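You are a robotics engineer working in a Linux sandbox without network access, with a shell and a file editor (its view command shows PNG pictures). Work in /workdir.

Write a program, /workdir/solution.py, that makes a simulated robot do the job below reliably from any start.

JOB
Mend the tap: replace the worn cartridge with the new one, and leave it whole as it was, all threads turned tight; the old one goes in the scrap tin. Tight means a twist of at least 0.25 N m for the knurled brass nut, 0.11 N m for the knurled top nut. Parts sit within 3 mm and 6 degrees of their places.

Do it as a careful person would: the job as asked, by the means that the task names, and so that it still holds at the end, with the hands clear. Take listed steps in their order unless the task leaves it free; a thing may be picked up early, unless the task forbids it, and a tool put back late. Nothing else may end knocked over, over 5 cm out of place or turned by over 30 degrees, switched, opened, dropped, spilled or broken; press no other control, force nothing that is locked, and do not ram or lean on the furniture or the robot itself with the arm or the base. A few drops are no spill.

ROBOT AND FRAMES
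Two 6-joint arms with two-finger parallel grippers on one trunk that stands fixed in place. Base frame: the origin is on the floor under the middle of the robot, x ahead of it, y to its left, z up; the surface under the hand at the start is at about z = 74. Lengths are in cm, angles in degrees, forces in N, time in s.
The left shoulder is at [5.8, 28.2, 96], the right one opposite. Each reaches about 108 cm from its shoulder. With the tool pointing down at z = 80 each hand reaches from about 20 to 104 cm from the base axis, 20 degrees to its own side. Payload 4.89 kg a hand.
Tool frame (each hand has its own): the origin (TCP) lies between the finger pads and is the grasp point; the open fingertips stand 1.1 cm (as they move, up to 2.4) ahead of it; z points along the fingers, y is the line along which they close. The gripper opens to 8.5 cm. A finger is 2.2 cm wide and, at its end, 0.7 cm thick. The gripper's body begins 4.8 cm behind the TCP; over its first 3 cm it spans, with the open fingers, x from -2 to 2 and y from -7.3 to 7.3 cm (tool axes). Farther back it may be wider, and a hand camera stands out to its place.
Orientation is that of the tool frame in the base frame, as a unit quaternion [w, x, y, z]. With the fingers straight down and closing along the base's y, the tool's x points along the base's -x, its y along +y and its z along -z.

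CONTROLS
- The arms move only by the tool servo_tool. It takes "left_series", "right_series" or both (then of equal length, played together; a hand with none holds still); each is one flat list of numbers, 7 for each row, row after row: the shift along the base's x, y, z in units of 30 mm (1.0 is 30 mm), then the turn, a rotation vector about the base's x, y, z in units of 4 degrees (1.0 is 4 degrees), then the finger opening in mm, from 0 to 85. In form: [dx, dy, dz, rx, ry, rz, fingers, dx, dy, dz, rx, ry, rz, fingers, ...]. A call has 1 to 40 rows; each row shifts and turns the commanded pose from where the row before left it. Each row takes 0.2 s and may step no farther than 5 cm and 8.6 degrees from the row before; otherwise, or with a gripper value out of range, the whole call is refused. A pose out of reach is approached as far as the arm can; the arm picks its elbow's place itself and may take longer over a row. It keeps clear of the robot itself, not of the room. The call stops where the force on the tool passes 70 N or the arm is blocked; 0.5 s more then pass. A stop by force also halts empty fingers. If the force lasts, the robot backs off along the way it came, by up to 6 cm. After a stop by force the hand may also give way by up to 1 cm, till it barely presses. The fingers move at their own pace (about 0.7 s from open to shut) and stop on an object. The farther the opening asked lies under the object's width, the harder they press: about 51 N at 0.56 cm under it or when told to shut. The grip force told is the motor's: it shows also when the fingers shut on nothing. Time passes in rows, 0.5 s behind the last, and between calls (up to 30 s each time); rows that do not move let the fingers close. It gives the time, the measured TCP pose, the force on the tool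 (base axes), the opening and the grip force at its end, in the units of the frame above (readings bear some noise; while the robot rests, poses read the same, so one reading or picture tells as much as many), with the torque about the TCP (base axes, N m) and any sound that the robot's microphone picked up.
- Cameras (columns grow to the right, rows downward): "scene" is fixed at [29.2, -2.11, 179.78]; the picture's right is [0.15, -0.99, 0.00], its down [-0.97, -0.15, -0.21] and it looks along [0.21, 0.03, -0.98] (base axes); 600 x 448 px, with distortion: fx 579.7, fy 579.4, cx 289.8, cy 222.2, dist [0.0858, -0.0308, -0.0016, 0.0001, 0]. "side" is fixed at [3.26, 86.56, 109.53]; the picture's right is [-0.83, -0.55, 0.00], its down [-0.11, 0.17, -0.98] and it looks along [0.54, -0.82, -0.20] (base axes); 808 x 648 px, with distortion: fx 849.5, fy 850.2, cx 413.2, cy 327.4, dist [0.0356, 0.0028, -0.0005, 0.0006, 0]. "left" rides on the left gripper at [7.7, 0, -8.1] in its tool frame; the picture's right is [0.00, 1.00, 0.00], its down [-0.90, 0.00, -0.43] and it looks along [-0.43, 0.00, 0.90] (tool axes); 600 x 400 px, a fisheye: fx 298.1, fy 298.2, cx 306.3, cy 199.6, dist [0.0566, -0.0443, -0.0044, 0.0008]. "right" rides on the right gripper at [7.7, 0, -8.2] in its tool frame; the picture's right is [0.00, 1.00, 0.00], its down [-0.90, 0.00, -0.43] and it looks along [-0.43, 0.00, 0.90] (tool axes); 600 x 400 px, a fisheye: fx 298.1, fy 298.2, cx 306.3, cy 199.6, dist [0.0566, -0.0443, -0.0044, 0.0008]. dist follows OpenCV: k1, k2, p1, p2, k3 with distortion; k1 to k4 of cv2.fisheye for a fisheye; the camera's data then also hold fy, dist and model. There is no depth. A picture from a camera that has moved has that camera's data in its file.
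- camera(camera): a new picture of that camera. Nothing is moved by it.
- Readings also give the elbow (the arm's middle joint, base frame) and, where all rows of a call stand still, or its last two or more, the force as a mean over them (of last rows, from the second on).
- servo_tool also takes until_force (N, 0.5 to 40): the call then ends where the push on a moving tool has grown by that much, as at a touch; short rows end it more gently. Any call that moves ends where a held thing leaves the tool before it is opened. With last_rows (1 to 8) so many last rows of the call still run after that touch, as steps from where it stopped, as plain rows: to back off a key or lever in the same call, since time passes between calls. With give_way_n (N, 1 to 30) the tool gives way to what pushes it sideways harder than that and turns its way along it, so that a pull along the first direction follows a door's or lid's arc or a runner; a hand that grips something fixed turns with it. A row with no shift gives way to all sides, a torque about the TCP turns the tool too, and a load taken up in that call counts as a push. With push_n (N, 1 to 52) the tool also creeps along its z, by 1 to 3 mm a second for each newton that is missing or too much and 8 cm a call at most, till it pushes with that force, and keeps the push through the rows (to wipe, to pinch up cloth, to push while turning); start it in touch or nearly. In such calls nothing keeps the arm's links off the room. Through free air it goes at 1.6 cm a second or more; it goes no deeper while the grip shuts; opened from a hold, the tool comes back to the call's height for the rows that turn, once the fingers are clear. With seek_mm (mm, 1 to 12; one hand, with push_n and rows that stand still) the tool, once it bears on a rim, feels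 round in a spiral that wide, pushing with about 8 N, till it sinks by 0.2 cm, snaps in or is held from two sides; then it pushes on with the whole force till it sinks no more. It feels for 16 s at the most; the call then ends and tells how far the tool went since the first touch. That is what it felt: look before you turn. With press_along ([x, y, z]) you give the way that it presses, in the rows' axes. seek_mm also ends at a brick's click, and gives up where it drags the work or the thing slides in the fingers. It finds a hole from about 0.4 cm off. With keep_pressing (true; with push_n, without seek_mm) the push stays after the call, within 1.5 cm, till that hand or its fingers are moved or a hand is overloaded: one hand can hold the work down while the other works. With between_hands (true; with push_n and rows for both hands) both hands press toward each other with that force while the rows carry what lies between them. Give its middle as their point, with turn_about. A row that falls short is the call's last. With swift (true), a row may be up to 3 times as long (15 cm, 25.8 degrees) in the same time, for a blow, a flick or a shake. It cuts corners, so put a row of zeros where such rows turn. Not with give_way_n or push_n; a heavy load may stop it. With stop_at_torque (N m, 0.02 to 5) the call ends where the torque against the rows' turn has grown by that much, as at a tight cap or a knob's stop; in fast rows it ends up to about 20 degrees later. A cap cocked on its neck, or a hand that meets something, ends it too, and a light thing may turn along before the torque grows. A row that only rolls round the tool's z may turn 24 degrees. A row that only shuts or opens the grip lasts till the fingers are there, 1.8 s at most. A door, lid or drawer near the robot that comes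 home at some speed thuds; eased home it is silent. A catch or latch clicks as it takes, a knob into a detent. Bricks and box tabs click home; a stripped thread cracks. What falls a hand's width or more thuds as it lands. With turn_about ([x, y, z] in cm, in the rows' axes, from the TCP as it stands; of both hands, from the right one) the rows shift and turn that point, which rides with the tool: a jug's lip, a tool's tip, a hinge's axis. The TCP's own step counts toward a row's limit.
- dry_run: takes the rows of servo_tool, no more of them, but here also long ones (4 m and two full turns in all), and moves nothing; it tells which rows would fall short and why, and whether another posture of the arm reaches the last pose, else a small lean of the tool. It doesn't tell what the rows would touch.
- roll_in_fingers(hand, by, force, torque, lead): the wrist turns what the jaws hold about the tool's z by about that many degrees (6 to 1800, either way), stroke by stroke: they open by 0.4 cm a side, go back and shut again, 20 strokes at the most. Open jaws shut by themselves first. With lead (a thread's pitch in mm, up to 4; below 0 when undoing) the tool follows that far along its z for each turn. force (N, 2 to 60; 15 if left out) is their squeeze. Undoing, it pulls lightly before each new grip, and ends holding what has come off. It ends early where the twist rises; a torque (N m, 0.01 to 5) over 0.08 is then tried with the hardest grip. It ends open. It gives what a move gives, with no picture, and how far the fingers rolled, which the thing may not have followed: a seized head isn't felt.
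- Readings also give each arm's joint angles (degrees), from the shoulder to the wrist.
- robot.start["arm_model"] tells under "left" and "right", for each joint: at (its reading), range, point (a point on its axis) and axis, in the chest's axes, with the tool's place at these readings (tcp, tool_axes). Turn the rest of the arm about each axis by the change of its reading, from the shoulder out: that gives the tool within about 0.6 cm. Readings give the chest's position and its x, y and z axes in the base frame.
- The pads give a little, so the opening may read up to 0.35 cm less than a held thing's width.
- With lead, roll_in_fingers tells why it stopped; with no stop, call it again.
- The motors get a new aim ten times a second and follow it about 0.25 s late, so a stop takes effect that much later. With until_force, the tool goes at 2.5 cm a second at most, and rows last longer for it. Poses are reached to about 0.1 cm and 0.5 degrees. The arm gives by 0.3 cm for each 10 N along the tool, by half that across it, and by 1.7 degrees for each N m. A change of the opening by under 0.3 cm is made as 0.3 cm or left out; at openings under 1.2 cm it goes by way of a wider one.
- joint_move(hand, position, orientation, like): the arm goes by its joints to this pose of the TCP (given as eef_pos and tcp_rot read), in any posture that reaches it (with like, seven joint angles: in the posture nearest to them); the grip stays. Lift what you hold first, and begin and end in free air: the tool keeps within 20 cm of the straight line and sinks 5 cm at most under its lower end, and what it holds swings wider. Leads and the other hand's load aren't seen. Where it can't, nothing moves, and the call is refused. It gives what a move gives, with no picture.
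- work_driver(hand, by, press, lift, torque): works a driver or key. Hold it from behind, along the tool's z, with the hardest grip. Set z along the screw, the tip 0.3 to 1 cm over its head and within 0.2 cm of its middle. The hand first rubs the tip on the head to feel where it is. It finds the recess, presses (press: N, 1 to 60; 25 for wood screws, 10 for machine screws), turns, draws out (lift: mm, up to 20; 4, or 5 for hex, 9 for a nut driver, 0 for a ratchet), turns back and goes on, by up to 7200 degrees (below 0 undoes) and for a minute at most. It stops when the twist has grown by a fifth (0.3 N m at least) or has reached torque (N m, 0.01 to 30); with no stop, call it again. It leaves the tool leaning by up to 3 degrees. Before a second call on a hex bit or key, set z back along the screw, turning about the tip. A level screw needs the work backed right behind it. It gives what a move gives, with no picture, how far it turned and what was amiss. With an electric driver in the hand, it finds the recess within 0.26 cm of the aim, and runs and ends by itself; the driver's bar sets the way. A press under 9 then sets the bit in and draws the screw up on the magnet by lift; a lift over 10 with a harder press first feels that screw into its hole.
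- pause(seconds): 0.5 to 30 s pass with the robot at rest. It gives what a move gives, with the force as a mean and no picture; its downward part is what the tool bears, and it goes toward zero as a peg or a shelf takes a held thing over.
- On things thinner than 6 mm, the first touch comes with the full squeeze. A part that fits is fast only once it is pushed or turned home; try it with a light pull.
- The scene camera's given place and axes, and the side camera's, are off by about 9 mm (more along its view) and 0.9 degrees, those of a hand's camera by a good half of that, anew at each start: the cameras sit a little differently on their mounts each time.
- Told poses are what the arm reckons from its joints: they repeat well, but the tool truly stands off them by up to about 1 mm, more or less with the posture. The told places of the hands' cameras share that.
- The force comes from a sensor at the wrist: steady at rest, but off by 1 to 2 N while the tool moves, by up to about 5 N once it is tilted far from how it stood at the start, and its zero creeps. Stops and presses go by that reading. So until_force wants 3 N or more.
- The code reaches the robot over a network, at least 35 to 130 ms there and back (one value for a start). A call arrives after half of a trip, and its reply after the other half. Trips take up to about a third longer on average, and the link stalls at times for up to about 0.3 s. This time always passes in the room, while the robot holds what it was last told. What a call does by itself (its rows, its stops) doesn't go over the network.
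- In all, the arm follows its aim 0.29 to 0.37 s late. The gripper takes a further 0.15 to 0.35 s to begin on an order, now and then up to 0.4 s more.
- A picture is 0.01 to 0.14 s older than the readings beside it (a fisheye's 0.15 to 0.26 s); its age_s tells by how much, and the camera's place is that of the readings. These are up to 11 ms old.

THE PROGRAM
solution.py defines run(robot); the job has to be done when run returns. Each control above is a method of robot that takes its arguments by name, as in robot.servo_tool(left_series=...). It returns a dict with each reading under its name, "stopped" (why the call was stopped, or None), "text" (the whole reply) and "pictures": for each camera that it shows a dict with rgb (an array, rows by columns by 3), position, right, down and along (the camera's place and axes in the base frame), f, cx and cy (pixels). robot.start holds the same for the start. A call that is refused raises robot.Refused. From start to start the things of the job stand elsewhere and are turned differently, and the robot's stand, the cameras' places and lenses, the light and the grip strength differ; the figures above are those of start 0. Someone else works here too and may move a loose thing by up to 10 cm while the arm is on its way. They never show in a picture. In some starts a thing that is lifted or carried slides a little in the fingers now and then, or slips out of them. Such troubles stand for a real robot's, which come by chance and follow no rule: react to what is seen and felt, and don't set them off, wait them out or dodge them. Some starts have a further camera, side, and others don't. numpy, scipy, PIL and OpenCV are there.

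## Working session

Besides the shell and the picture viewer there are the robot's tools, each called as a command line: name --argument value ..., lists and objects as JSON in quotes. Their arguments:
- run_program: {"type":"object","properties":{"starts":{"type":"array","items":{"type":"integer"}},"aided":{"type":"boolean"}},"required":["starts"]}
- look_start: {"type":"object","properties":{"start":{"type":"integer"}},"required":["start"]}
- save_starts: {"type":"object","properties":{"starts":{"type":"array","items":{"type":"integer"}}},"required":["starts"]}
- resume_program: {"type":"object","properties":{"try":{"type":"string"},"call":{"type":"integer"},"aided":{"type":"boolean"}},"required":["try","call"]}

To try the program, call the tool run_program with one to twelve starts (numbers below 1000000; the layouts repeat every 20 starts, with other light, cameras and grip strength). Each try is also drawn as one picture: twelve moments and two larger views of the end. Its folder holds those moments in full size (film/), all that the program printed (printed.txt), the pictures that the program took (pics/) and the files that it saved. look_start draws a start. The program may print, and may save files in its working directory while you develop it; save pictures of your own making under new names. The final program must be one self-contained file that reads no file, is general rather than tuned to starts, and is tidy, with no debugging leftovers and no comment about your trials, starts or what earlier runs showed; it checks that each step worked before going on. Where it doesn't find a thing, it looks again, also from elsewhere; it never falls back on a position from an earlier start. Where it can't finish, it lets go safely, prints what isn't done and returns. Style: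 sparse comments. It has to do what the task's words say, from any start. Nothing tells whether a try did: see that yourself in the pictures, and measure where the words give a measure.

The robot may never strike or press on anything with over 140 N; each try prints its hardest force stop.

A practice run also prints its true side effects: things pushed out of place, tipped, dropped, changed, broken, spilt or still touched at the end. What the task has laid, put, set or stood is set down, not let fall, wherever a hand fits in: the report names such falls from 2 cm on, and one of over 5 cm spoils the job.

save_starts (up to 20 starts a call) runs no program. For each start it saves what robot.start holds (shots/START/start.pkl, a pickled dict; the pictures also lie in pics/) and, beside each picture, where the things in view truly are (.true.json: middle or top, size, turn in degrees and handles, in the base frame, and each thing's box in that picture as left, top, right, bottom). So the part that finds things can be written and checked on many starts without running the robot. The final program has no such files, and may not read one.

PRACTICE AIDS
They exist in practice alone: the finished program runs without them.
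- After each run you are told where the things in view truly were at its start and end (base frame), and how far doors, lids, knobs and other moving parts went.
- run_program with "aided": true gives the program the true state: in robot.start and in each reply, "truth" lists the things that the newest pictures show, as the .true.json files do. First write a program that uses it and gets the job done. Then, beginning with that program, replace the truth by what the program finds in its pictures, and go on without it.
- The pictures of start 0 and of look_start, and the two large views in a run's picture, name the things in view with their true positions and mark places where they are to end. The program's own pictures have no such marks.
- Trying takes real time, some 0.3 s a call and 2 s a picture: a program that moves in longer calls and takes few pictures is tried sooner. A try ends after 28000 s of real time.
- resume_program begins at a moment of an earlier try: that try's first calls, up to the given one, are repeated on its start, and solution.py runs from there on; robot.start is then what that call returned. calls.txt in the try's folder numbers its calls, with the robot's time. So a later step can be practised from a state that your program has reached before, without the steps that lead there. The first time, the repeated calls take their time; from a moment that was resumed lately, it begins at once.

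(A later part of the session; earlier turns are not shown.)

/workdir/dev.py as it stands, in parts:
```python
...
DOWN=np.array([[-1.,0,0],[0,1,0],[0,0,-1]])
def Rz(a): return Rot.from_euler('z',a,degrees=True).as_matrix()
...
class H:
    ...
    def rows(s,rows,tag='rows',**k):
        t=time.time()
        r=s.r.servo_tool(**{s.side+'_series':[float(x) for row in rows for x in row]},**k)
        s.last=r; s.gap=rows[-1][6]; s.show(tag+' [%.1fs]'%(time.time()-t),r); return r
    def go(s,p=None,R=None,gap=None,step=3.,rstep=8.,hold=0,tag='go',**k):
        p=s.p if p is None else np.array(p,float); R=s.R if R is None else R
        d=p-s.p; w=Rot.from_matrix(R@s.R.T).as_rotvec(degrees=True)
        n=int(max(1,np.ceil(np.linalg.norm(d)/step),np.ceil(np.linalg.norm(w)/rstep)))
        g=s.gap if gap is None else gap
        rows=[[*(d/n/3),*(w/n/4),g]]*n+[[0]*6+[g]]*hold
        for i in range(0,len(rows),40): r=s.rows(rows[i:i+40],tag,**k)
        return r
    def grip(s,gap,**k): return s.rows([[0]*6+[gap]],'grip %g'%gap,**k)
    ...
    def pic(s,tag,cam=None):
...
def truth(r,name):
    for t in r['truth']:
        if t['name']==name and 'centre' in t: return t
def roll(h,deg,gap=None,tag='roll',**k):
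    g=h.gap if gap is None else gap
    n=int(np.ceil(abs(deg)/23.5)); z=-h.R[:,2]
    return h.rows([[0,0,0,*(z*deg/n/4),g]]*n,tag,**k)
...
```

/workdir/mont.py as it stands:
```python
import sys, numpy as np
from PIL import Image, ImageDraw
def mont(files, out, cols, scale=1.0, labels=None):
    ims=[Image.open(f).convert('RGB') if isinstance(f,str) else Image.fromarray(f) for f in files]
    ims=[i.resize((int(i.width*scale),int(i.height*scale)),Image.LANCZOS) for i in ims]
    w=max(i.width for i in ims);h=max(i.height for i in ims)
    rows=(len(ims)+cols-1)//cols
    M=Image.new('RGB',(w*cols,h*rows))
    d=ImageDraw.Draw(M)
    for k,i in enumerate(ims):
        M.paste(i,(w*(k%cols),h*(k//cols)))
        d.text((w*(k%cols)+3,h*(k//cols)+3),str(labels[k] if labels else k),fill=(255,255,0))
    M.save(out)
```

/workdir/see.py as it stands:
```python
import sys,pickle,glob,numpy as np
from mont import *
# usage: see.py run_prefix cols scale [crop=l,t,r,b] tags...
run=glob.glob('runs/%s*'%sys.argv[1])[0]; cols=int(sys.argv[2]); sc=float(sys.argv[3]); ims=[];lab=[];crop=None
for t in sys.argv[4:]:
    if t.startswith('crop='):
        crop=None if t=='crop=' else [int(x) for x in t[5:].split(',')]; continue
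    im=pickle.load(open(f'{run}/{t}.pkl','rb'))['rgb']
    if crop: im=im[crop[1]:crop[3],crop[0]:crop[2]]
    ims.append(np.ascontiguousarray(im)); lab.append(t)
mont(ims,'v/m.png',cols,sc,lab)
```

```bash
cd /workdir; cat runs/006_start0/printed.txt | cut -c1-170 | grep -v ^pic | head -62 | grep -v "^go\|roll \[1"; python3 see.py 006 3 1.0 d10 d11 d12 d13 d14 d15 d16 crop=300,250,600,500 s15
```

```text
grip 42 [3.3s] t 204.6 p [58.0, 2.96, 84.44] zyx [-0.23  0.11  0.23] F [0.2, -0.2, 1.3] T [-0.11, 0.17, -0.04] gap 4.8 49.2 stop None pics []
roll [3.8s] t 206.4 p [58.02, 2.95, 84.46] zyx [1.2e+02 1.0e-01 6.0e-02] F [0.4, -3.0, 2.1] T [-0.24, 0.52, -0.06] gap 4.8 49.1 stop None pics []
rows [2.1s] t 207.5 p [58.01, 2.95, 84.46] zyx [120.1   0.   -0. ] F [2.0, -2.0, -6.3] T [-0.2, 0.47, 0.0] gap 4.8 48.6 stop None pics []
       {'name': 'new cartridge', 'centre': [46.3, 0.2, 78.6], 'size': [3.5, 3.8, 9.3], 'yaw': 37.0, 'tilt': 0, 'foot_top_z': [74.0, 83.3]}
       {'name': 'chrome handle', 'centre': [47.7, 22.0, 74.9], 'size': [4.0, 10.5, 1.8], 'yaw': -90.0, 'tilt': 0, 'foot_top_z': [74.0, 75.8]}
       {'name': 'knurled brass nut', 'centre': [58.0, 3.0, 83.1], 'size': [4.7, 4.7, 2.1], 'yaw': 151.0, 'tilt': 0, 'foot_top_z': [82.1, 84.2]}
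       {'name': 'chrome dome', 'centre': [65.1, -18.0, 75.5], 'size': [5.4, 5.4, 3.0], 'yaw': -90.0, 'tilt': 0, 'foot_top_z': [74.0, 77.1]}
       {'name': 'knurled top nut', 'centre': [64.0, -8.0, 74.8], 'size': [2.5, 2.5, 1.5], 'yaw': -150.0, 'tilt': 0, 'foot_top_z': [74.0, 75.5]}
       {'name': 'worn cartridge', 'centre': [57.9, 3.0, 83.1], 'size': [3.5, 3.8, 9.3], 'yaw': -90.0, 'tilt': 0, 'foot_top_z': [78.5, 87.8]}
       {'name': 'scrap tin', 'centre': [52.0, -14.5, 75.4], 'size': [11.5, 11.5, 2.8], 'yaw': -90.0, 'tilt': 0, 'foot_top_z': [74.0, 76.8]}
rows [2.2s] t 209.2 p [58.01, 3.02, 84.48] zyx [1.201e+02 7.000e-02 5.700e-01] F [0.0, -0.2, -0.2] T [0.04, 0.02, -0.01] gap 5.68 0.0 stop None pics []
grip 42 [2.6s] t 213.5 p [58.01, 2.94, 84.6] zyx [-0.11  0.23 -0.23] F [0.7, 0.7, -0.2] T [-0.05, -0.04, -0.01] gap 4.76 44.2 stop None pics []
roll [4.6s] t 215.6 p [57.98, 2.96, 84.65] zyx [1.201e+02 4.000e-02 1.600e-01] F [-1.3, -1.1, 3.0] T [0.05, -0.26, -0.04] gap 4.76 44.6 stop None pics []
rows [2.2s] t 216.7 p [57.99, 2.96, 84.65] zyx [1.2e+02 2.0e-01 1.1e-01] F [0.2, 0.2, -8.4] T [0.09, -0.25, 0.04] gap 4.76 44.4 stop None pics []
       {'name': 'knurled brass nut', 'centre': [58.0, 3.0, 83.2], 'size': [4.7, 4.7, 2.1], 'yaw': -89.0, 'tilt': 0, 'foot_top_z': [82.1, 84.2]}
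rows [3.6s] t 218.7 p [57.95, 2.96, 84.64] zyx [1.2e+02 7.7e-01 5.0e-02] F [0.3, 0.1, -0.4] T [-0.02, 0.03, -0.02] gap 5.68 0.1 stop None pics []
grip 42 [2.3s] t 223.0 p [58.05, 2.95, 84.64] zyx [0.34 0.   0.11] F [0.0, -3.1, 1.2] T [-0.12, 0.18, 0.02] gap 4.72 38.7 stop None pics []
roll [5.6s] t 224.9 p [57.97, 3.01, 84.69] zyx [1.2025e+02 1.0000e-01 6.0000e-02] F [-4.7, -1.7, 5.3] T [-0.08, 0.23, -0.06] gap 4.72 39.2 stop None pics []
rows [3.3s] t 226.0 p [57.97, 3.01, 84.69] zyx [1.2041e+02 1.0000e-01 6.0000e-02] F [-1.5, 0.8, -8.5] T [0.0, 0.08, -0.04] gap 4.72 38.7 stop None pics []
       {'name': 'knurled brass nut', 'centre': [58.0, 3.0, 83.2], 'size': [4.7, 4.7, 2.1], 'yaw': 31.0, 'tilt': 0, 'foot_top_z': [82.2, 84.3]}
rows [2.3s] t 227.4 p [58.04, 3.02, 84.66] zyx [120.41  -0.21   0.14] F [0.0, 0.0, -0.2] T [0.0, 0.0, 0.01] gap 5.64 0.1 stop None pics []
roll [2.1s] t 229.4 p [58.04, 3.02, 84.63] zyx [ 0.34 -0.23  0.12] F [0.2, 0.3, -0.1] T [-0.03, 0.01, 0.0] gap 5.64 0.0 stop None pics []
grip 42 [3.1s] t 232.5 p [58.04, 2.97, 84.69] zyx [-0.23 -0.34 -0.  ] F [1.2, 0.4, -0.3] T [0.01, -0.04, 0.02] gap 4.8 48.7 stop None pics []
roll [3.2s] t 234.4 p [57.95, 3.0, 84.75] zyx [120.    -0.18  -0.37] F [-0.8, 0.0, 2.4] T [-0.02, 0.01, -0.04] gap 4.8 49.2 stop None pics []
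rows [1.4s] t 235.5 p [57.95, 3.0, 84.75] zyx [119.9   -0.18  -0.37] F [0.6, 0.7, -8.0] T [0.03, -0.04, 0.05] gap 4.8 49.1 stop None pics []
       {'name': 'knurled brass nut', 'centre': [58.0, 3.0, 83.3], 'size': [4.7, 4.7, 2.1], 'yaw': 151.0, 'tilt': 0, 'foot_top_z': [82.2, 84.3]}
rows [2.0s] t 237.1 p [58.02, 3.01, 84.68] zyx [119.84  -0.18  -0.37] F [0.6, 0.2, -0.1] T [-0.02, 0.07, 0.0] gap 5.68 0.2 stop None pics []
roll [2.0s] t 239.0 p [57.99, 3.02, 84.74] zyx [ 0.   0.  -0.8] F [0.1, 0.2, -0.4] T [-0.02, 0.02, 0.0] gap 5.68 0.0 stop None pics []
grip 42 [2.9s] t 241.8 p [57.99, 2.93, 84.66] zyx [0.23 0.11 0.11] F [0.2, -0.1, -0.2] T [-0.05, 0.03, 0.02] gap 4.76 39.5 stop None pics []
roll [3.6s] t 243.7 p [58.01, 2.95, 84.73] zyx [1.199e+02 3.500e-01 7.000e-02] F [0.4, 0.1, 0.2] T [-0.02, 0.02, 0.0] gap 4.76 39.4 stop None pics []
rows [1.7s] t 244.8 p [58.01, 2.95, 84.73] zyx [1.199e+02 3.500e-01 7.000e-02] F [1.0, 0.7, -8.2] T [-0.02, 0.0, 0.04] gap 4.76 39.7 stop None pics []
       {'name': 'knurled brass nut', 'centre': [58.0, 3.0, 83.3], 'size': [4.7, 4.7, 2.1], 'yaw': -89.0, 'tilt': 0, 'foot_top_z': [82.3, 84.4]}
rows [1.9s] t 246.5 p [58.01, 2.96, 84.74] zyx [1.199e+02 3.500e-01 7.000e-02] F [-0.2, 0.0, -0.1] T [-0.02, -0.04, -0.02] gap 5.68 0.3 stop None pics []
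grip 42 [2.1s] t 250.8 p [57.98, 2.94, 84.73] zyx [ 0.11 -0.11  0.23] F [0.0, -3.2, 0.6] T [0.03, 0.0, 0.0] gap 4.72 38.5 stop None pics []
roll [4.4s] t 252.7 p [58.0, 2.94, 84.78] zyx [1.201e+02 2.600e-01 2.000e-02] F [1.1, -2.3, 0.8] T [-0.1, 0.3, -0.05] gap 4.72 38.1 stop None pics []
rows [2.2s] t 253.8 p [58.0, 2.94, 84.78] zyx [120.1    0.21  -0.14] F [2.7, -1.4, -5.7] T [-0.06, 0.25, -0.04] gap 4.72 38.0 stop None pics []
       {'name': 'knurled brass nut', 'centre': [58.0, 3.0, 83.4], 'size': [4.7, 4.7, 2.1], 'yaw': 31.0, 'tilt': 0, 'foot_top_z': [82.3, 84.4]}
rows [2.3s] t 255.4 p [58.0, 3.05, 84.79] zyx [ 1.2016e+02 -3.1000e-01  8.0000e-02] F [0.3, 0.0, -0.2] T [0.01, 0.04, -0.01] gap 5.64 0.2 stop None pics []
grip 42 [3.0s] t 260.3 p [57.93, 2.95, 84.83] zyx [ 0.34 -0.   -0.23] F [0.1, 0.2, 0.1] T [-0.03, 0.02, 0.0] gap 4.8 49.1 stop None pics []
roll [3.7s] t 262.3 p [58.03, 2.93, 84.89] zyx [120.    -0.28  -0.43] F [2.2, -2.3, 2.2] T [0.05, -0.2, -0.06] gap 4.8 49.2 stop None pics []
rows [1.7s] t 263.4 p [58.03, 2.93, 84.89] zyx [120.25  -0.28  -0.43] F [3.9, -0.7, -6.9] T [0.07, -0.3, -0.05] gap 4.8 48.8 stop None pics []
       {'name': 'knurled brass nut', 'centre': [58.0, 3.0, 83.4], 'size': [4.7, 4.7, 2.1], 'yaw': 151.0, 'tilt': 0, 'foot_top_z': [82.4, 84.5]}
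rows [2.5s] t 265.0 p [57.97, 2.95, 84.87] zyx [120.26   0.23  -0.4 ] F [0.2, 0.0, 0.2] T [0.03, 0.04, 0.0] gap 5.68 0.0 stop None pics []
grip 42 [3.0s] t 270.0 p [58.01, 2.96, 84.84] zyx [-0.   -0.11 -0.23] F [0.1, -2.8, 0.0] T [-0.04, 0.02, 0.0] gap 4.76 39.4 stop None pics []
roll [3.6s] t 271.9 p [57.99, 2.99, 84.9] zyx [120.16   0.23  -0.4 ] F [-0.6, -0.1, 0.7] T [0.0, -0.06, 0.0] gap 4.76 38.9 stop None pics []
rows [1.6s] t 273.0 p [57.99, 3.0, 85.19] zyx [120.     0.23  -0.4 ] F [0.2, -0.1, -1.2] T [0.02, 0.03, 0.01] gap 4.76 38.7 stop None pics []
       {'name': 'knurled brass nut', 'centre': [58.0, 3.0, 83.8], 'size': [4.7, 4.7, 2.1], 'yaw': -89.0, 'tilt': 1, 'foot_top_z': [82.7, 84.9]}
       {'name': 'red pressure ring', 'centre': [58.0, 3.0, 83.3], 'size': [3.3, 3.3, 1.0], 'yaw': -90.0, 'tilt': 0, 'foot_top_z': [82.8, 83.8]}
```

View /workdir/v/m.png

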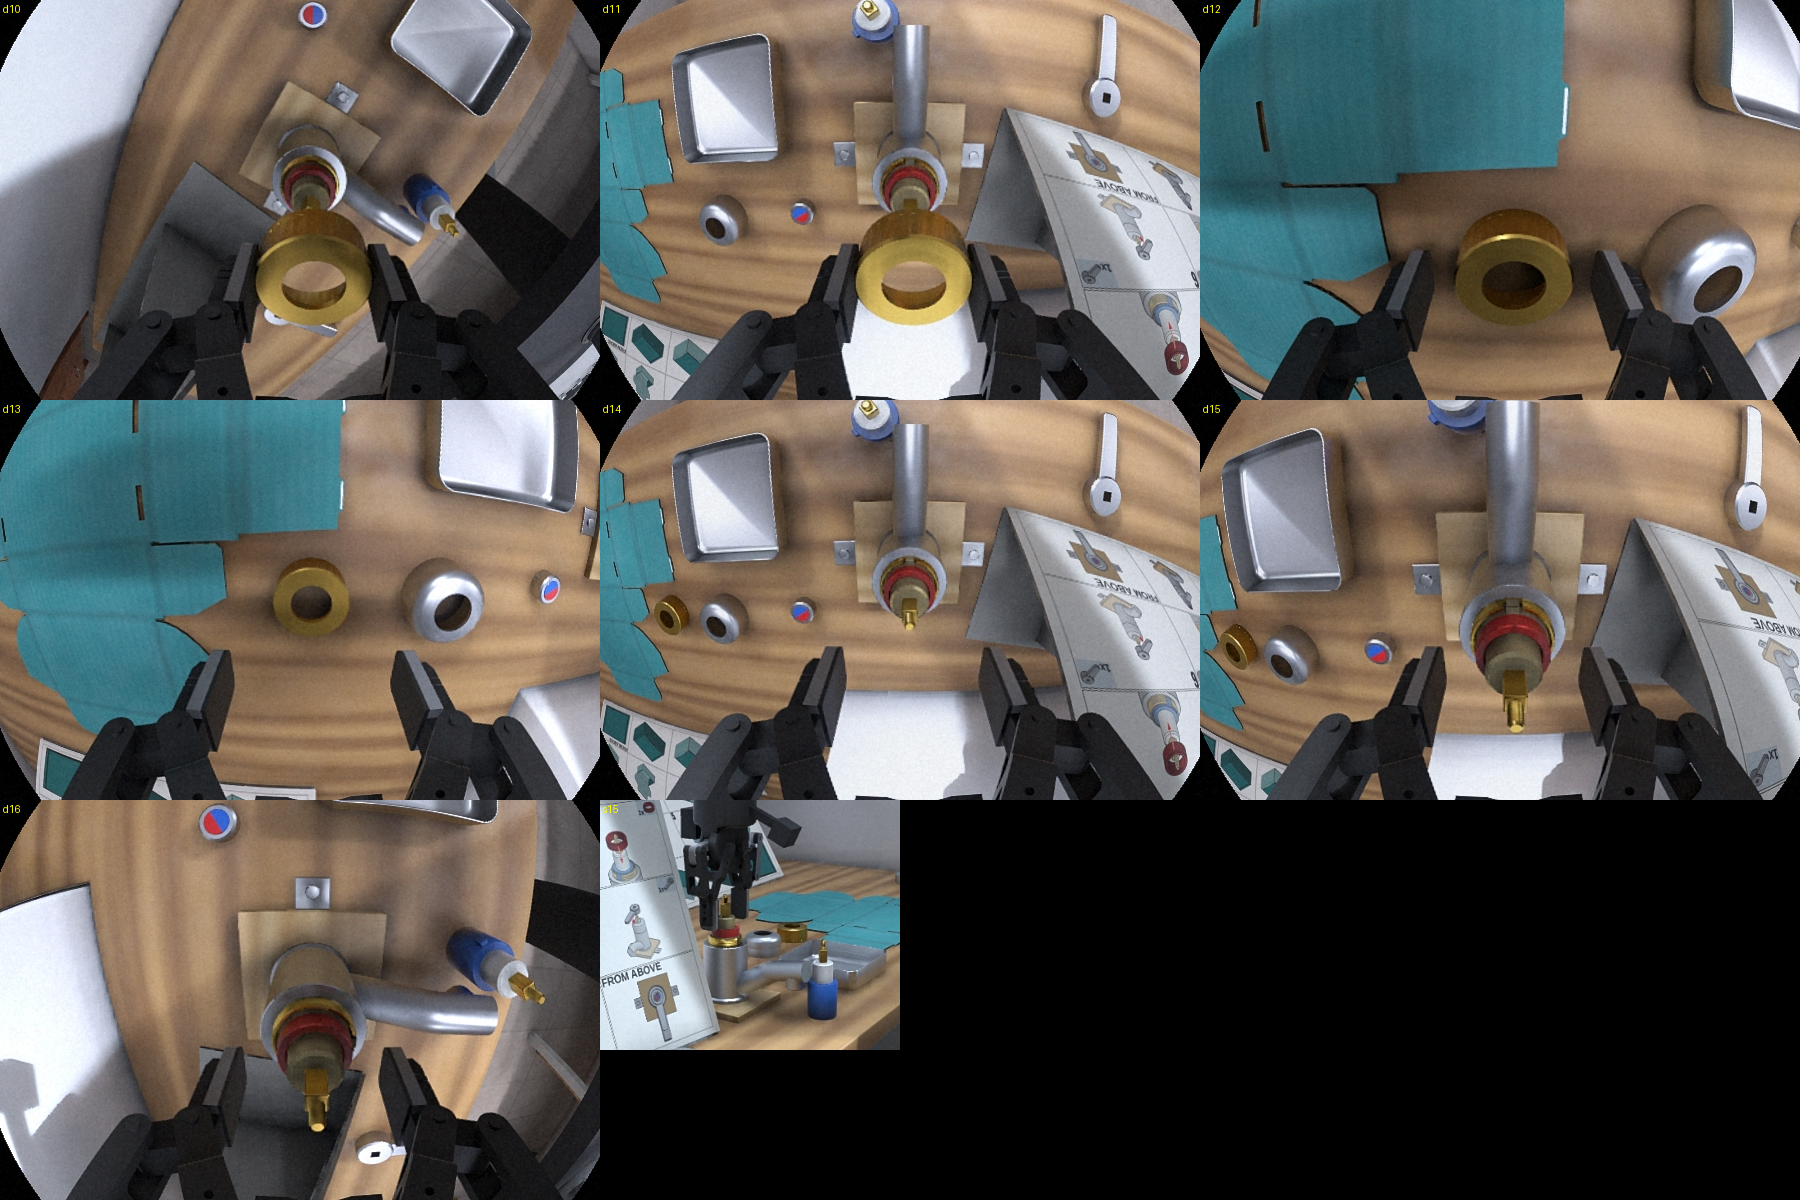

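```bash
cd /workdir && cat dev.py > solution.py; cat >> solution.py <<'E'
def run(robot):
    h=H(robot,'right',gap=45)
    h.go([58,3,85.3],DOWN,hold=2)
    h.grip(30.5); h.pic('f0')
    for i in range(2): h.rows([[0,0,.05,0,0,0,30.5]]*2+[[0]*6+[30.5]]*2)
    h.go([58,3,92],step=1); h.pic('f1')
    h.go([47,12,92]); h.go([47,12,77.5]); h.go([47,12,75],until_force=4,step=.3)
    h.grip(50); h.pic('f2'); h.go([47,12,84]); h.pic('f3'); h.go([47,12,92])
    h.go([58,3,92],DOWN,gap=45); h.pic('f4')
    h.go([58,3,85.4],DOWN); h.pic('f5'); h.pic('s5','side')
    h.grip(18); h.pic('f6')
    for i in range(5): h.rows([[0,0,.05,0,0,0,18]]*2+[[0]*6+[18]]*2)
    h.go([58,3,93],step=1); h.pic('f7'); h.pic('s7','side')
    h.go([52,-14.5,93]); h.pic('f8'); h.go([52,-14.5,82.2]); h.go([52,-14.5,79],until_force=4,step=.3)
    h.grip(50); h.pic('f9'); h.go([52,-14.5,92]); h.pic('f10')
    h.go([58,3,92],DOWN,gap=70); h.pic('f11')
    h.go([58,3,86],DOWN); h.pic('f12'); h.pic('s12','side')
    h.go([65,3,86],DOWN); h.pic('f13')
    h.go([58,3,92],DOWN)
    h.go([46.3,.2,92],DOWN); h.pic('f14')
    h.go([46.3,.2,86],DOWN); h.pic('f15')
    h.go([46.3,.2,92],DOWN)
    h.go([46.3,.2,92],Rz(127)@DOWN); h.pic('f16')
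E
```

```text
(no output)
```

resume_program --try "006_start0" --call 191 --aided true

```text
start 0: the program ran to its end; ended at 358 s after 53 calls; force stops 0; side effects: none; picture: runs/007_start0/film.png
truly, at the start (base frame, cm): new cartridge middle [46.3, 0.2, 78.6], turned 37.0 degrees; chrome handle middle [54.8, 3.0, 86.0], turned -90.0 degrees; chrome dome middle [58.0, 3.0, 83.3], turned -90.0 degrees; knurled top nut middle [58.0, 3.0, 87.7], turned -90.0 degrees; scrap tin top [52.0, -14.5, 74.4], turned -90.0 degrees; wall lamp plug middle [74.8, 36.2, 112.2], turned -90.0 degrees; leaflet middle [63.9, 31.2, 88.3], turned -100.0 degrees; wall lamp cord middle [74.5, 29.5, 134.3]; teal mailer left inner wall middle [55.6, -28.2, 74.1], turned to 0.0 degrees (shut 90.0, open 0.0); teal mailer left wall top middle [55.6, -31.4, 74.1], turned to 0.0 degrees (shut 90.0, open 0.0); teal mailer left outer wall middle [55.6, -34.7, 74.1], turned to -0.0 degrees (shut 90.0, open 0.0); teal mailer left front ear middle [47.1, -35.5, 74.1], turned to -0.0 degrees (shut 90.0, open 0.0); scrap tin middle [52.0, -14.5, 75.4], turned -90.0 degrees; teal mailer left back ear middle [64.1, -35.5, 74.1], turned to 0.0 degrees (shut 90.0, open 0.0); teal mailer middle [55.6, -47.0, 74.1], turned -90.0 degrees; teal mailer front wall middle [47.0, -47.0, 74.1], turned to 0.0 degrees (shut 90.0, open 0.0)
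truly, at the end (base frame, cm): new cartridge middle [46.3, 0.2, 78.6], turned 37.0 degrees; red pressure ring middle [47.1, 12.0, 74.5], turned -90.0 degrees; chrome handle middle [47.7, 22.0, 74.9], turned -90.0 degrees; knurled brass nut middle [65.0, -27.1, 75.0], turned 150.0 degrees; chrome dome middle [65.1, -18.0, 75.5], turned -90.0 degrees; knurled top nut middle [64.0, -8.0, 74.8], turned -150.0 degrees; worn cartridge middle [51.8, -14.5, 79.0], turned -90.0 degrees; scrap tin top [52.0, -14.5, 74.4], turned -90.0 degrees; wall lamp plug middle [74.8, 36.2, 112.2], turned -90.0 degrees; scrap tin middle [52.0, -14.5, 75.4], turned -90.0 degrees; leaflet middle [63.9, 31.2, 88.3], turned -100.0 degrees; wall lamp cord middle [74.5, 29.5, 134.3]; teal mailer left inner wall middle [55.6, -28.2, 74.1], turned to 0.0 degrees (shut 90.0, open 0.0); teal mailer left wall top middle [55.6, -31.4, 74.1], turned to 0.0 degrees (shut 90.0, open 0.0); teal mailer left front ear middle [47.1, -35.5, 74.1], turned to -0.0 degrees (shut 90.0, open 0.0); teal mailer left outer wall middle [55.6, -34.7, 74.1], turned to -0.0 degrees (shut 90.0, open 0.0)
truly, parts that move: teal mailer left inner wall turns from 90 (shut) to 0 (open) degrees: 0 at the start, 0 to 0 on the way, 0 at the end; teal mailer left wall top turns from 90 (shut) to 0 (open) degrees: 0 at the start, 0 to 0 on the way, 0 at the end; teal mailer left outer wall turns from 90 (shut) to 0 (open) degrees: -0 at the start, -0 to -0 on the way, -0 at the end; teal mailer left front ear turns from 90 (shut) to 0 (open) degrees: -0 at the start, -0 to -0 on the way, -0 at the end; teal mailer left back ear turns from 90 (shut) to 0 (open) degrees: 0 at the start, 0 to 0 on the way, 0 at the end; teal mailer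 front wall turns from 90 (shut) to 0 (open) degrees: 0 at the start, 0 to 0 on the way, 0 at the end; teal mailer left lid wing turns from 90 (shut) to 0 (open) degrees: 0 at the start, 0 to 0 on the way, 0 at the end; teal mailer back wall turns from 90 (shut) to 0 (open) degrees: -0 at the start, -0 to -0 on the way, -0 at the end
.11] F [0.4, 0.3, -0.7] T [-0.04, 0.07, -0.02] gap 2.4 38.7 stop None pics []
pic f8 [1.2s] 
       {'name': 'worn cartridge', 'centre': [51.9, -14.5, 90.7], 'size': [3.5, 3.8, 9.3], 'yaw': -90.0, 'tilt': 0, 'foot_top_z': [86.0, 95.4]}
go [2.6s] t 338.3 p [51.91, -14.54, 82.18] zyx [0.23 0.   0.11] F [0.2, 0.0, -0.5] T [0.01, 0.02, 0.0] gap 2.4 39.1 stop None pics []
go [2.5s] t 340.0 p [52.01, -14.52, 81.32] zyx [0.23 0.   0.11] F [0.4, -0.1, 0.0] T [0.02, 0.02, 0.01] gap 2.4 38.4 stop stopped in row 5 (right hand): the force on the tool changed by as much as was asked; the commanded pose now lies on the row's line, as far along as the tool got pics []
     ["stopped in row 5 (right hand): the force on the tool changed by as much as was asked; the commanded pose now lies on the row's line, as far along as the tool got"]
grip 50 [1.7s] t 341.5 p [52.01, -14.52, 81.33] zyx [0.23 0.   0.11] F [0.2, 0.1, 0.3] T [-0.02, 0.03, 0.0] gap 5.04 0.1 stop None pics []
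pic f9 [1.0s] 
       {'name': 'worn cartridge', 'centre': [51.8, -14.5, 79.0], 'size': [3.5, 3.8, 9.3], 'yaw': -90.0, 'tilt': 0, 'foot_top_z': [74.4, 83.7]}
go [1.3s] t 343.1 p [51.93, -14.54, 92.01] zyx [0.23 0.   0.11] F [0.1, 0.4, -0.2] T [-0.04, 0.02, -0.01] gap 5.04 0.1 stop None pics []
pic f10 [0.9s] 
go [2.1s] t 345.6 p [58.06, 3.06, 91.96] zyx [ 0.23  0.   -0.  ] F [0.2, -0.4, 0.0] T [0.06, 0.02, 0.0] gap 7.04 0.3 stop None pics []
pic f11 [0.9s] 
go [1.0s] t 346.8 p [57.94, 2.95, 86.03] zyx [-0.34 -0.    0.11] F [0.3, 0.2, 0.2] T [-0.04, 0.05, 0.0] gap 7.04 0.0 stop None pics []
pic f12 [0.9s] 
pic s12 [0.9s] 
go [1.2s] t 348.4 p [65.04, 3.08, 86.0] zyx [ 0.23  0.23 -0.  ] F [-0.2, 0.0, -0.2] T [0.02, -0.03, 0.0] gap 7.04 0.1 stop None pics []
pic f13 [0.9s] 
go [1.3s] t 350.0 p [57.98, 2.94, 91.97] zyx [-0.35 -0.34 -0.46] F [0.6, -0.2, 0.0] T [0.05, 0.07, -0.02] gap 7.04 0.0 stop None pics []
go [1.5s] t 351.5 p [46.34, 0.28, 92.0] zyx [0.11 0.   0.23] F [0.4, -0.3, -0.2] T [0.05, 0.06, 0.0] gap 7.04 0.1 stop None pics []
pic f14 [0.9s] 
go [1.2s] t 352.9 p [46.32, 0.15, 86.09] zyx [0.23 0.23 0.23] F [-0.1, 0.1, -0.1] T [0.01, -0.04, 0.01] gap 7.04 0.0 stop None pics []
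pic f15 [0.9s] 
go [1.0s] t 354.1 p [46.29, 0.23, 91.95] zyx [-0.34  0.   -0.34] F [0.4, 0.1, -0.1] T [0.01, 0.05, -0.03] gap 7.04 0.1 stop None pics []
go [3.2s] t 358.1 p [46.31, 0.27, 91.98] zyx [ 1.2718e+02 -5.0000e-02  1.0000e-01] F [-0.2, -0.3, -0.3] T [0.03, -0.03, -0.01] gap 7.04 0.1 stop None pics []
pic f16 [1.3s]
```

```bash
cd /workdir; cat runs/007_start0/printed.txt | cut -c1-170 | grep -v "^pic\|stopped in row .* commanded"; python3 see.py 007 3 1.0 f0 f1 f2 f3 f4 f5 f7 f8 f10 f11 f12 f13 f14 f15 f16
```

```text
go [1.0s] t 303.2 p [57.95, 3.03, 85.35] zyx [-0.11 -0.11  0.11] F [0.3, 0.0, 0.5] T [0.02, 0.04, 0.0] gap 4.52 0.1 stop None pics []
grip 30.5 [1.5s] t 304.5 p [57.94, 3.01, 85.36] zyx [-0.11 -0.11  0.11] F [0.2, 0.0, 0.4] T [0.02, 0.02, -0.01] gap 3.28 19.5 stop None pics []
       {'name': 'new cartridge', 'centre': [46.3, 0.2, 78.6], 'size': [3.5, 3.8, 9.3], 'yaw': 37.0, 'tilt': 0, 'foot_top_z': [74.0, 83.3]}
       {'name': 'red pressure ring', 'centre': [58.0, 3.0, 83.3], 'size': [3.3, 3.3, 1.0], 'yaw': -90.0, 'tilt': 0, 'foot_top_z': [82.8, 83.8]}
       {'name': 'chrome handle', 'centre': [47.7, 22.0, 74.9], 'size': [4.0, 10.5, 1.8], 'yaw': -90.0, 'tilt': 0, 'foot_top_z': [74.0, 75.8]}
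       {'name': 'knurled brass nut', 'centre': [65.0, -27.1, 75.0], 'size': [4.7, 4.7, 2.1], 'yaw': 150.0, 'tilt': 0, 'foot_top_z': [74.0, 76.1]}
       {'name': 'chrome dome', 'centre': [65.1, -18.0, 75.5], 'size': [5.4, 5.4, 3.0], 'yaw': -90.0, 'tilt': 0, 'foot_top_z': [74.0, 77.1]}
       {'name': 'knurled top nut', 'centre': [64.0, -8.0, 74.8], 'size': [2.5, 2.5, 1.5], 'yaw': -150.0, 'tilt': 0, 'foot_top_z': [74.0, 75.5]}
       {'name': 'worn cartridge', 'centre': [57.9, 3.0, 83.2], 'size': [3.5, 3.8, 9.3], 'yaw': -90.0, 'tilt': 0, 'foot_top_z': [78.5, 87.8]}
       {'name': 'scrap tin', 'centre': [52.0, -14.5, 75.4], 'size': [11.5, 11.5, 2.8], 'yaw': -90.0, 'tilt': 0, 'foot_top_z': [74.0, 76.8]}
rows [1.9s] t 306.1 p [57.96, 3.02, 85.64] zyx [-0.11 -0.11  0.11] F [0.1, 0.2, -0.1] T [-0.04, 0.0, 0.0] gap 3.28 20.0 stop None pics []
rows [2.0s] t 307.6 p [57.94, 3.0, 85.95] zyx [-0.11 -0.11  0.11] F [0.3, 0.4, -0.4] T [-0.03, 0.04, 0.01] gap 3.28 19.4 stop None pics []
go [3.1s] t 309.7 p [58.06, 3.02, 91.88] zyx [-0.11 -0.11 -0.  ] F [0.3, 0.0, -0.2] T [0.0, 0.02, 0.02] gap 3.28 19.5 stop None pics []
       {'name': 'red pressure ring', 'centre': [58.1, 3.1, 89.9], 'size': [3.3, 3.3, 1.0], 'yaw': -90.0, 'tilt': 0, 'foot_top_z': [89.4, 90.4]}
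go [3.0s] t 311.6 p [46.97, 12.05, 91.99] zyx [-0.11 -0.11 -0.  ] F [0.6, 0.2, 0.1] T [-0.02, 0.08, -0.01] gap 3.28 20.3 stop None pics []
go [2.6s] t 313.3 p [47.04, 11.95, 77.58] zyx [-0.11 -0.23  0.11] F [0.1, 0.0, 0.4] T [0.0, 0.01, -0.01] gap 3.28 19.6 stop None pics []
go [2.6s] t 315.0 p [47.08, 11.98, 76.52] zyx [-0.11 -0.11 -0.  ] F [0.5, -0.2, 0.7] T [0.02, 0.05, 0.01] gap 3.28 19.5 stop stopped in row 5 (right hand): the force on t
grip 50 [1.9s] t 316.5 p [47.08, 11.98, 76.52] zyx [-0.11 -0.11  0.11] F [0.3, -0.1, 0.4] T [0.01, 0.05, 0.02] gap 5.04 0.1 stop None pics []
       {'name': 'red pressure ring', 'centre': [47.1, 12.0, 74.5], 'size': [3.3, 3.3, 1.0], 'yaw': -90.0, 'tilt': 0, 'foot_top_z': [74.0, 75.0]}
go [1.1s] t 317.9 p [46.91, 12.02, 84.06] zyx [-0.11 -0.23  0.11] F [0.2, -0.1, -0.4] T [0.04, 0.06, -0.01] gap 5.04 0.0 stop None pics []
go [1.3s] t 319.4 p [47.09, 12.02, 91.92] zyx [-0.11 -0.11  0.11] F [0.2, 0.3, -0.3] T [-0.04, 0.04, -0.03] gap 5.04 0.1 stop None pics []
go [1.4s] t 321.1 p [57.94, 2.99, 92.07] zyx [ 0.    0.   -0.34] F [0.0, 0.6, -0.2] T [-0.11, 0.02, 0.01] gap 4.52 0.1 stop None pics []
go [1.2s] t 322.5 p [58.01, 3.01, 85.39] zyx [-0.    0.11  0.11] F [0.2, 0.1, 0.4] T [-0.02, 0.02, 0.01] gap 4.52 0.1 stop None pics []
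grip 18 [2.1s] t 324.5 p [58.04, 2.98, 85.4] zyx [0.23 0.   0.11] F [0.4, 0.0, 0.1] T [-0.01, -0.02, 0.03] gap 2.4 38.5 stop None pics []
rows [2.3s] t 326.1 p [58.04, 2.98, 85.41] zyx [0.23 0.   0.11] F [0.2, 0.3, -5.6] T [-0.11, -0.05, 0.02] gap 2.4 38.5 stop None pics []
rows [2.2s] t 327.6 p [58.05, 2.98, 85.55] zyx [0.23 0.11 0.11] F [-0.2, 0.1, -12.1] T [-0.01, -0.01, 0.0] gap 2.4 38.5 stop None pics []
rows [2.9s] t 329.1 p [58.05, 2.99, 85.9] zyx [0.23 0.11 0.11] F [0.1, 0.3, -12.6] T [-0.02, 0.04, 0.02] gap 2.4 39.0 stop None pics []
rows [3.0s] t 330.7 p [58.06, 2.98, 86.21] zyx [0.23 0.11 0.11] F [-0.2, 0.0, -12.3] T [0.0, -0.01, -0.01] gap 2.4 38.7 stop None pics []
rows [3.1s] t 332.2 p [58.07, 2.97, 86.86] zyx [0.23 0.   0.11] F [-0.3, -0.1, -11.7] T [-0.02, 0.02, -0.03] gap 2.4 38.8 stop None pics []
go [3.8s] t 334.3 p [57.96, 3.05, 93.05] zyx [0.23 0.   0.11] F [0.3, 0.0, -0.9] T [0.0, 0.03, 0.0] gap 2.4 38.9 stop None pics []
       {'name': 'worn cartridge', 'centre': [57.8, 3.1, 90.8], 'size': [3.5, 3.8, 9.3], 'yaw': -90.0, 'tilt': 0, 'foot_top_z': [86.1, 95.4]}
go [3.5s] t 336.7 p [52.04, -14.53, 92.96] zyx [0.23 0.   0.11] F [0.4, 0.3, -0.7] T [-0.04, 0.07, -0.02] gap 2.4 38.7 stop None pics []
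       {'name': 'worn cartridge', 'centre': [51.9, -14.5, 90.7], 'size': [3.5, 3.8, 9.3], 'yaw': -90.0, 'tilt': 0, 'foot_top_z': [86.0, 95.4]}
go [2.6s] t 338.3 p [51.91, -14.54, 82.18] zyx [0.23 0.   0.11] F [0.2, 0.0, -0.5] T [0.01, 0.02, 0.0] gap 2.4 39.1 stop None pics []
go [2.5s] t 340.0 p [52.01, -14.52, 81.32] zyx [0.23 0.   0.11] F [0.4, -0.1, 0.0] T [0.02, 0.02, 0.01] gap 2.4 38.4 stop stopped in row 5 (right hand): the force on the 
grip 50 [1.7s] t 341.5 p [52.01, -14.52, 81.33] zyx [0.23 0.   0.11] F [0.2, 0.1, 0.3] T [-0.02, 0.03, 0.0] gap 5.04 0.1 stop None pics []
       {'name': 'worn cartridge', 'centre': [51.8, -14.5, 79.0], 'size': [3.5, 3.8, 9.3], 'yaw': -90.0, 'tilt': 0, 'foot_top_z': [74.4, 83.7]}
go [1.3s] t 343.1 p [51.93, -14.54, 92.01] zyx [0.23 0.   0.11] F [0.1, 0.4, -0.2] T [-0.04, 0.02, -0.01] gap 5.04 0.1 stop None pics []
go [2.1s] t 345.6 p [58.06, 3.06, 91.96] zyx [ 0.23  0.   -0.  ] F [0.2, -0.4, 0.0] T [0.06, 0.02, 0.0] gap 7.04 0.3 stop None pics []
go [1.0s] t 346.8 p [57.94, 2.95, 86.03] zyx [-0.34 -0.    0.11] F [0.3, 0.2, 0.2] T [-0.04, 0.05, 0.0] gap 7.04 0.0 stop None pics []
go [1.2s] t 348.4 p [65.04, 3.08, 86.0] zyx [ 0.23  0.23 -0.  ] F [-0.2, 0.0, -0.2] T [0.02, -0.03, 0.0] gap 7.04 0.1 stop None pics []
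go [1.3s] t 350.0 p [57.98, 2.94, 91.97] zyx [-0.35 -0.34 -0.46] F [0.6, -0.2, 0.0] T [0.05, 0.07, -0.02] gap 7.04 0.0 stop None pics []
go [1.5s] t 351.5 p [46.34, 0.28, 92.0] zyx [0.11 0.   0.23] F [0.4, -0.3, -0.2] T [0.05, 0.06, 0.0] gap 7.04 0.1 stop None pics []
go [1.2s] t 352.9 p [46.32, 0.15, 86.09] zyx [0.23 0.23 0.23] F [-0.1, 0.1, -0.1] T [0.01, -0.04, 0.01] gap 7.04 0.0 stop None pics []
go [1.0s] t 354.1 p [46.29, 0.23, 91.95] zyx [-0.34  0.   -0.34] F [0.4, 0.1, -0.1] T [0.01, 0.05, -0.03] gap 7.04 0.1 stop None pics []
go [3.2s] t 358.1 p [46.31, 0.27, 91.98] zyx [ 1.2718e+02 -5.0000e-02  1.0000e-01] F [-0.2, -0.3, -0.3] T [0.03, -0.03, -0.01] gap 7.04 0.1 stop None pics []
```

View /workdir/v/m.png

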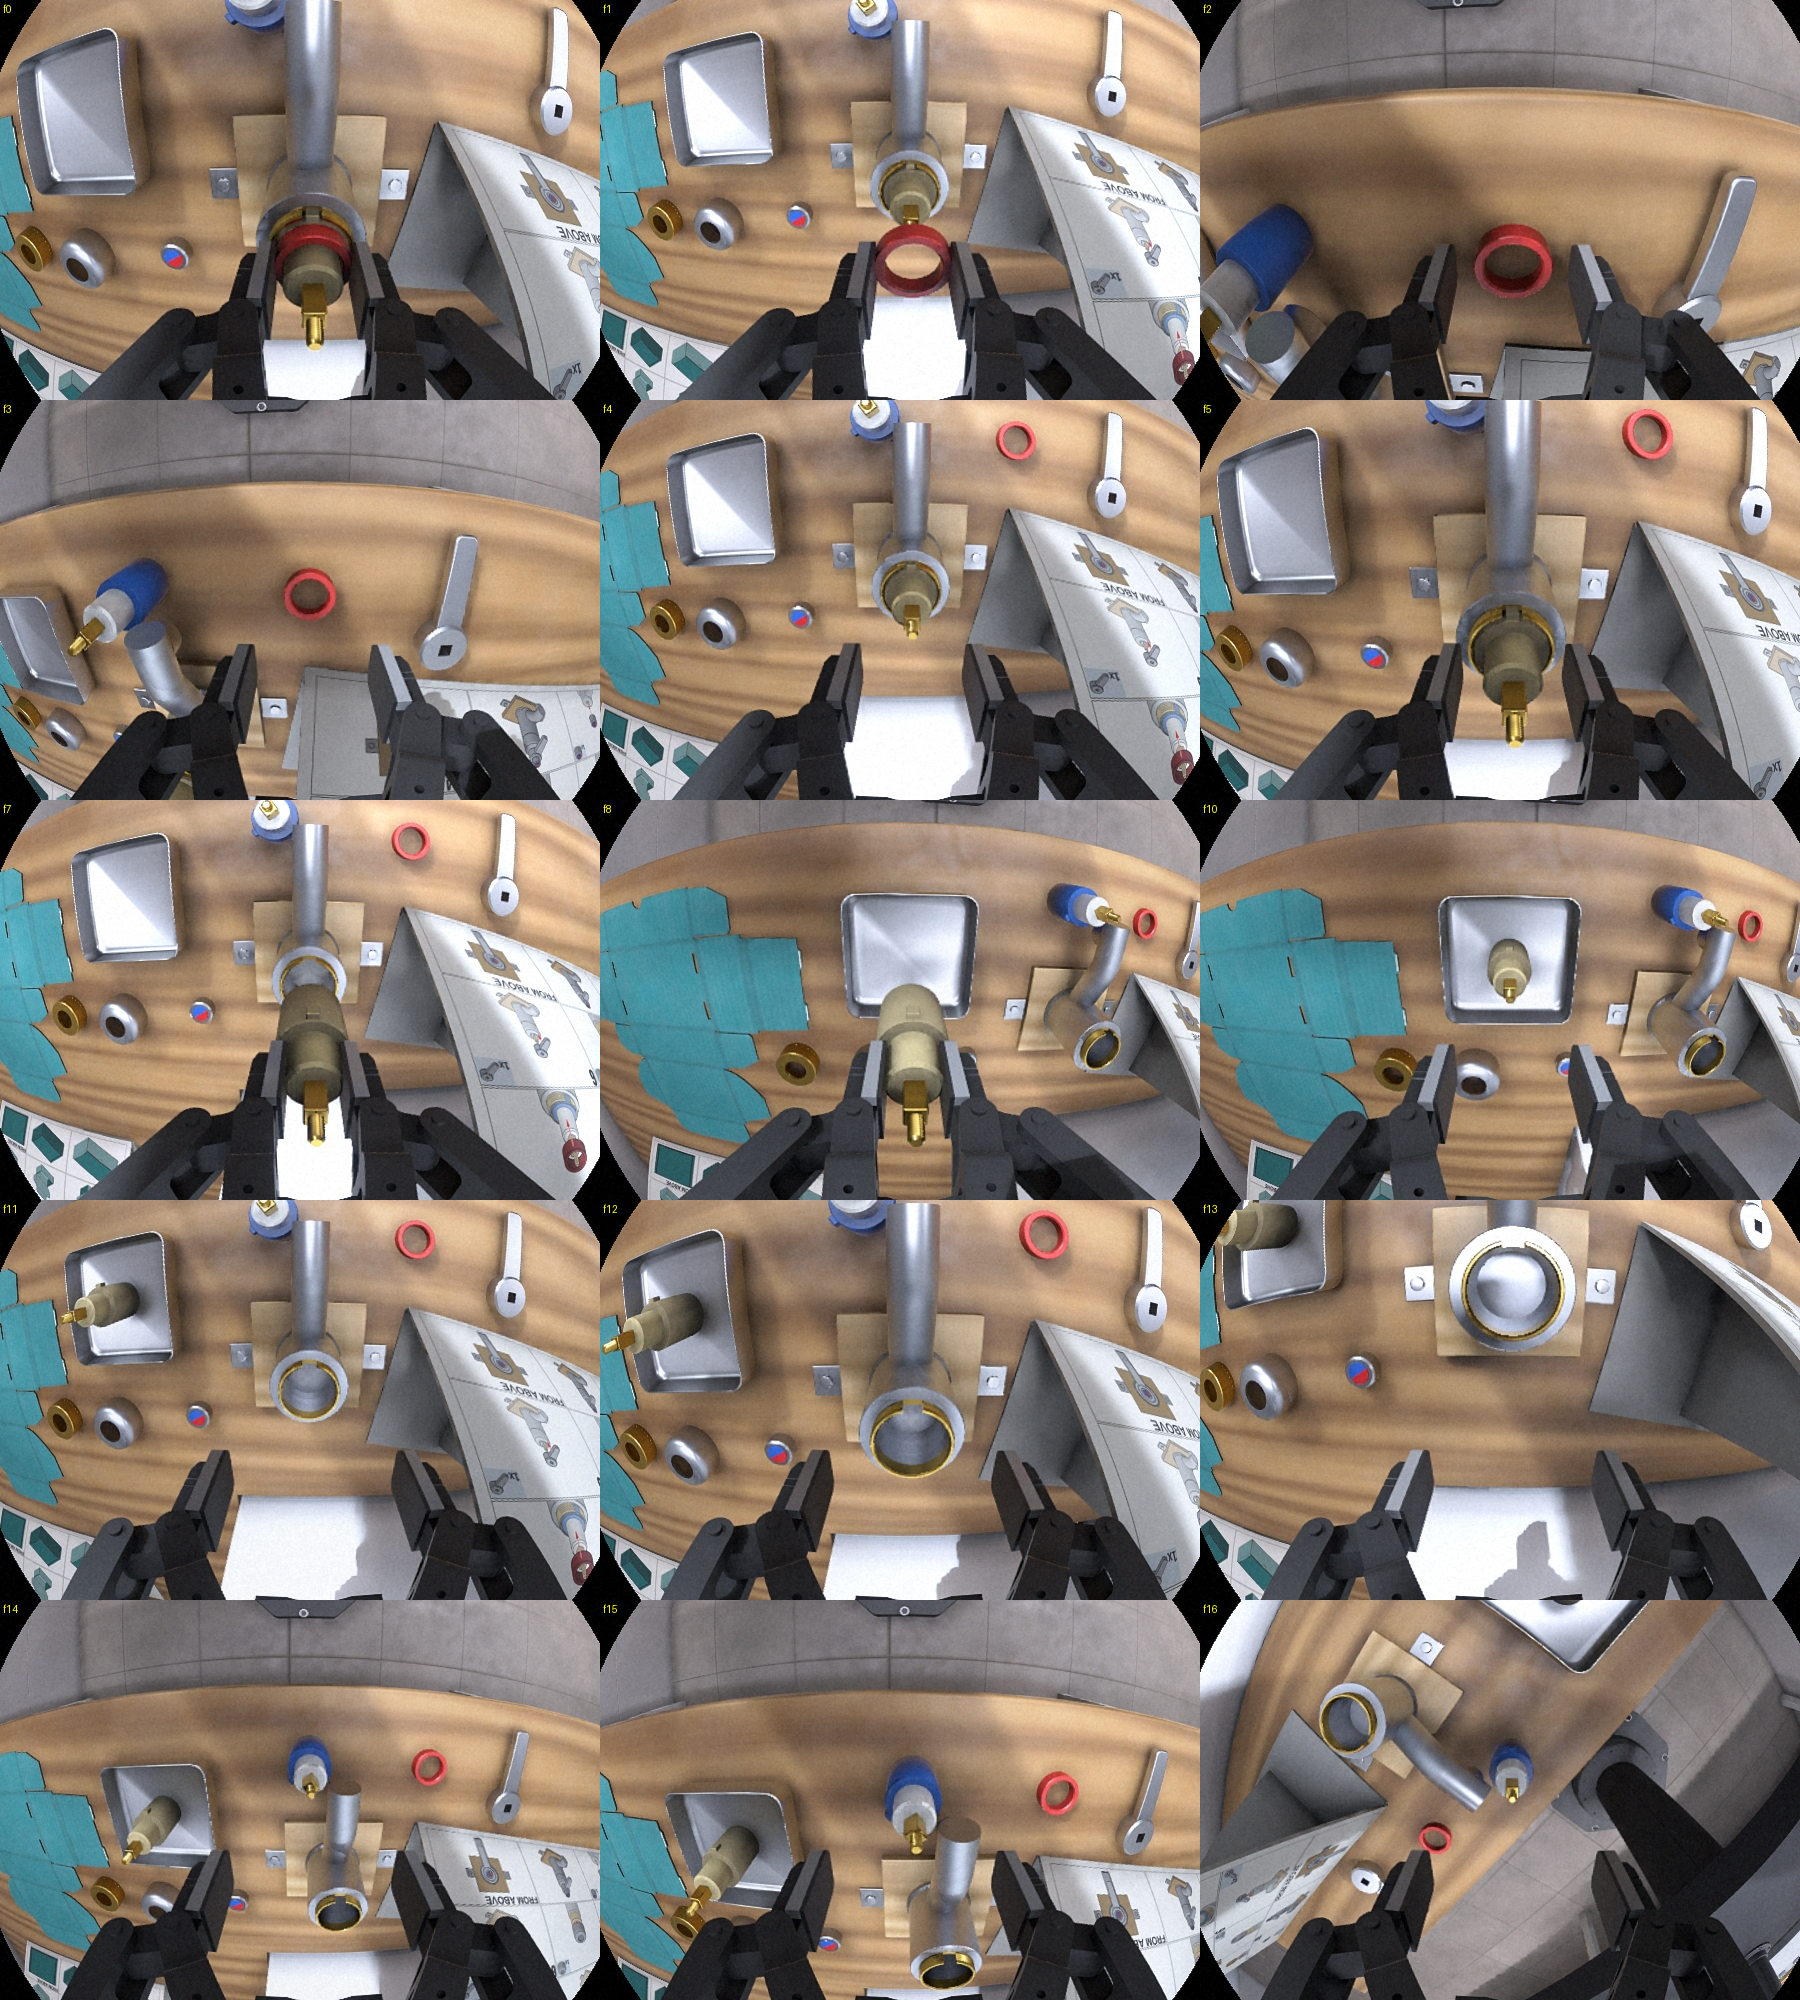

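```bash
cd /workdir && cat dev.py > solution.py; cat >> solution.py <<'E'
def run(robot):
    h=H(robot,'right',gap=70)
    h.go([46.3,.2,92],Rz(39)@DOWN,gap=38)
    h.go([46.3,.2,81.1],hold=2); h.pic('g0')
    h.grip(20); h.pic('g1')
    h.go([46.3,.2,82],step=.5); h.go([44.5,-3.5,82],step=1); roll(h,-127)
    h.go([44.5,-3.5,80],until_force=4,step=.3); h.grip(45); h.go([44.5,-3.5,90]); roll(h,88)
    r=h.pic('g2'); t=truth(r,'new cartridge'); c=t['centre']; a=t['yaw']+90
    h.go([c[0],c[1],90],Rz(a)@DOWN); h.go([c[0],c[1],81.1],hold=2); h.pic('g3'); h.grip(18); h.pic('g4')
    h.go([c[0],c[1],92]); h.go([58,3,92],DOWN); h.pic('g5')
    h.go([58,3,90.3],DOWN,hold=2); h.pic('g6')
    for i in range(16):
        r=h.rows([[0,0,-.1,0,0,0,18]]+[[0]*6+[18]]*2)
        if r['right_ft_force'][2]>35: break
    h.pic('g7'); h.pic('s7','side')
    h.go([58,3,84],until_force=25,step=.2); h.pic('g8')
    h.grip(45); h.go([58,3,92],DOWN); h.pic('g9')
    # ring
    h.go([47.1,12,92],DOWN,gap=50); h.go([47.1,12,76.5],hold=2); h.grip(30); h.pic('g10')
    h.go([47.1,12,92]); h.go([58,3,92],DOWN); h.go([58,3,87.8],DOWN,hold=2); h.pic('g11')
    h.go([58,3,84.5],until_force=4,step=.2); h.pic('g12'); h.grip(45); h.go([58,3,92],DOWN); h.pic('g13')
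    # brass nut
    h.go([65,-27.1,92],DOWN,gap=65); h.go([65,-27.1,76.5],hold=2); h.grip(42); h.pic('g14')
    h.go([65,-27.1,92]); h.go([58,3,92],DOWN); h.go([58,3,88],Rz(120)@DOWN,hold=2); h.pic('g15')
    h.go([58,3,84],until_force=5,step=.2); h.pic('g16')
E
```

```text
(no output)
```

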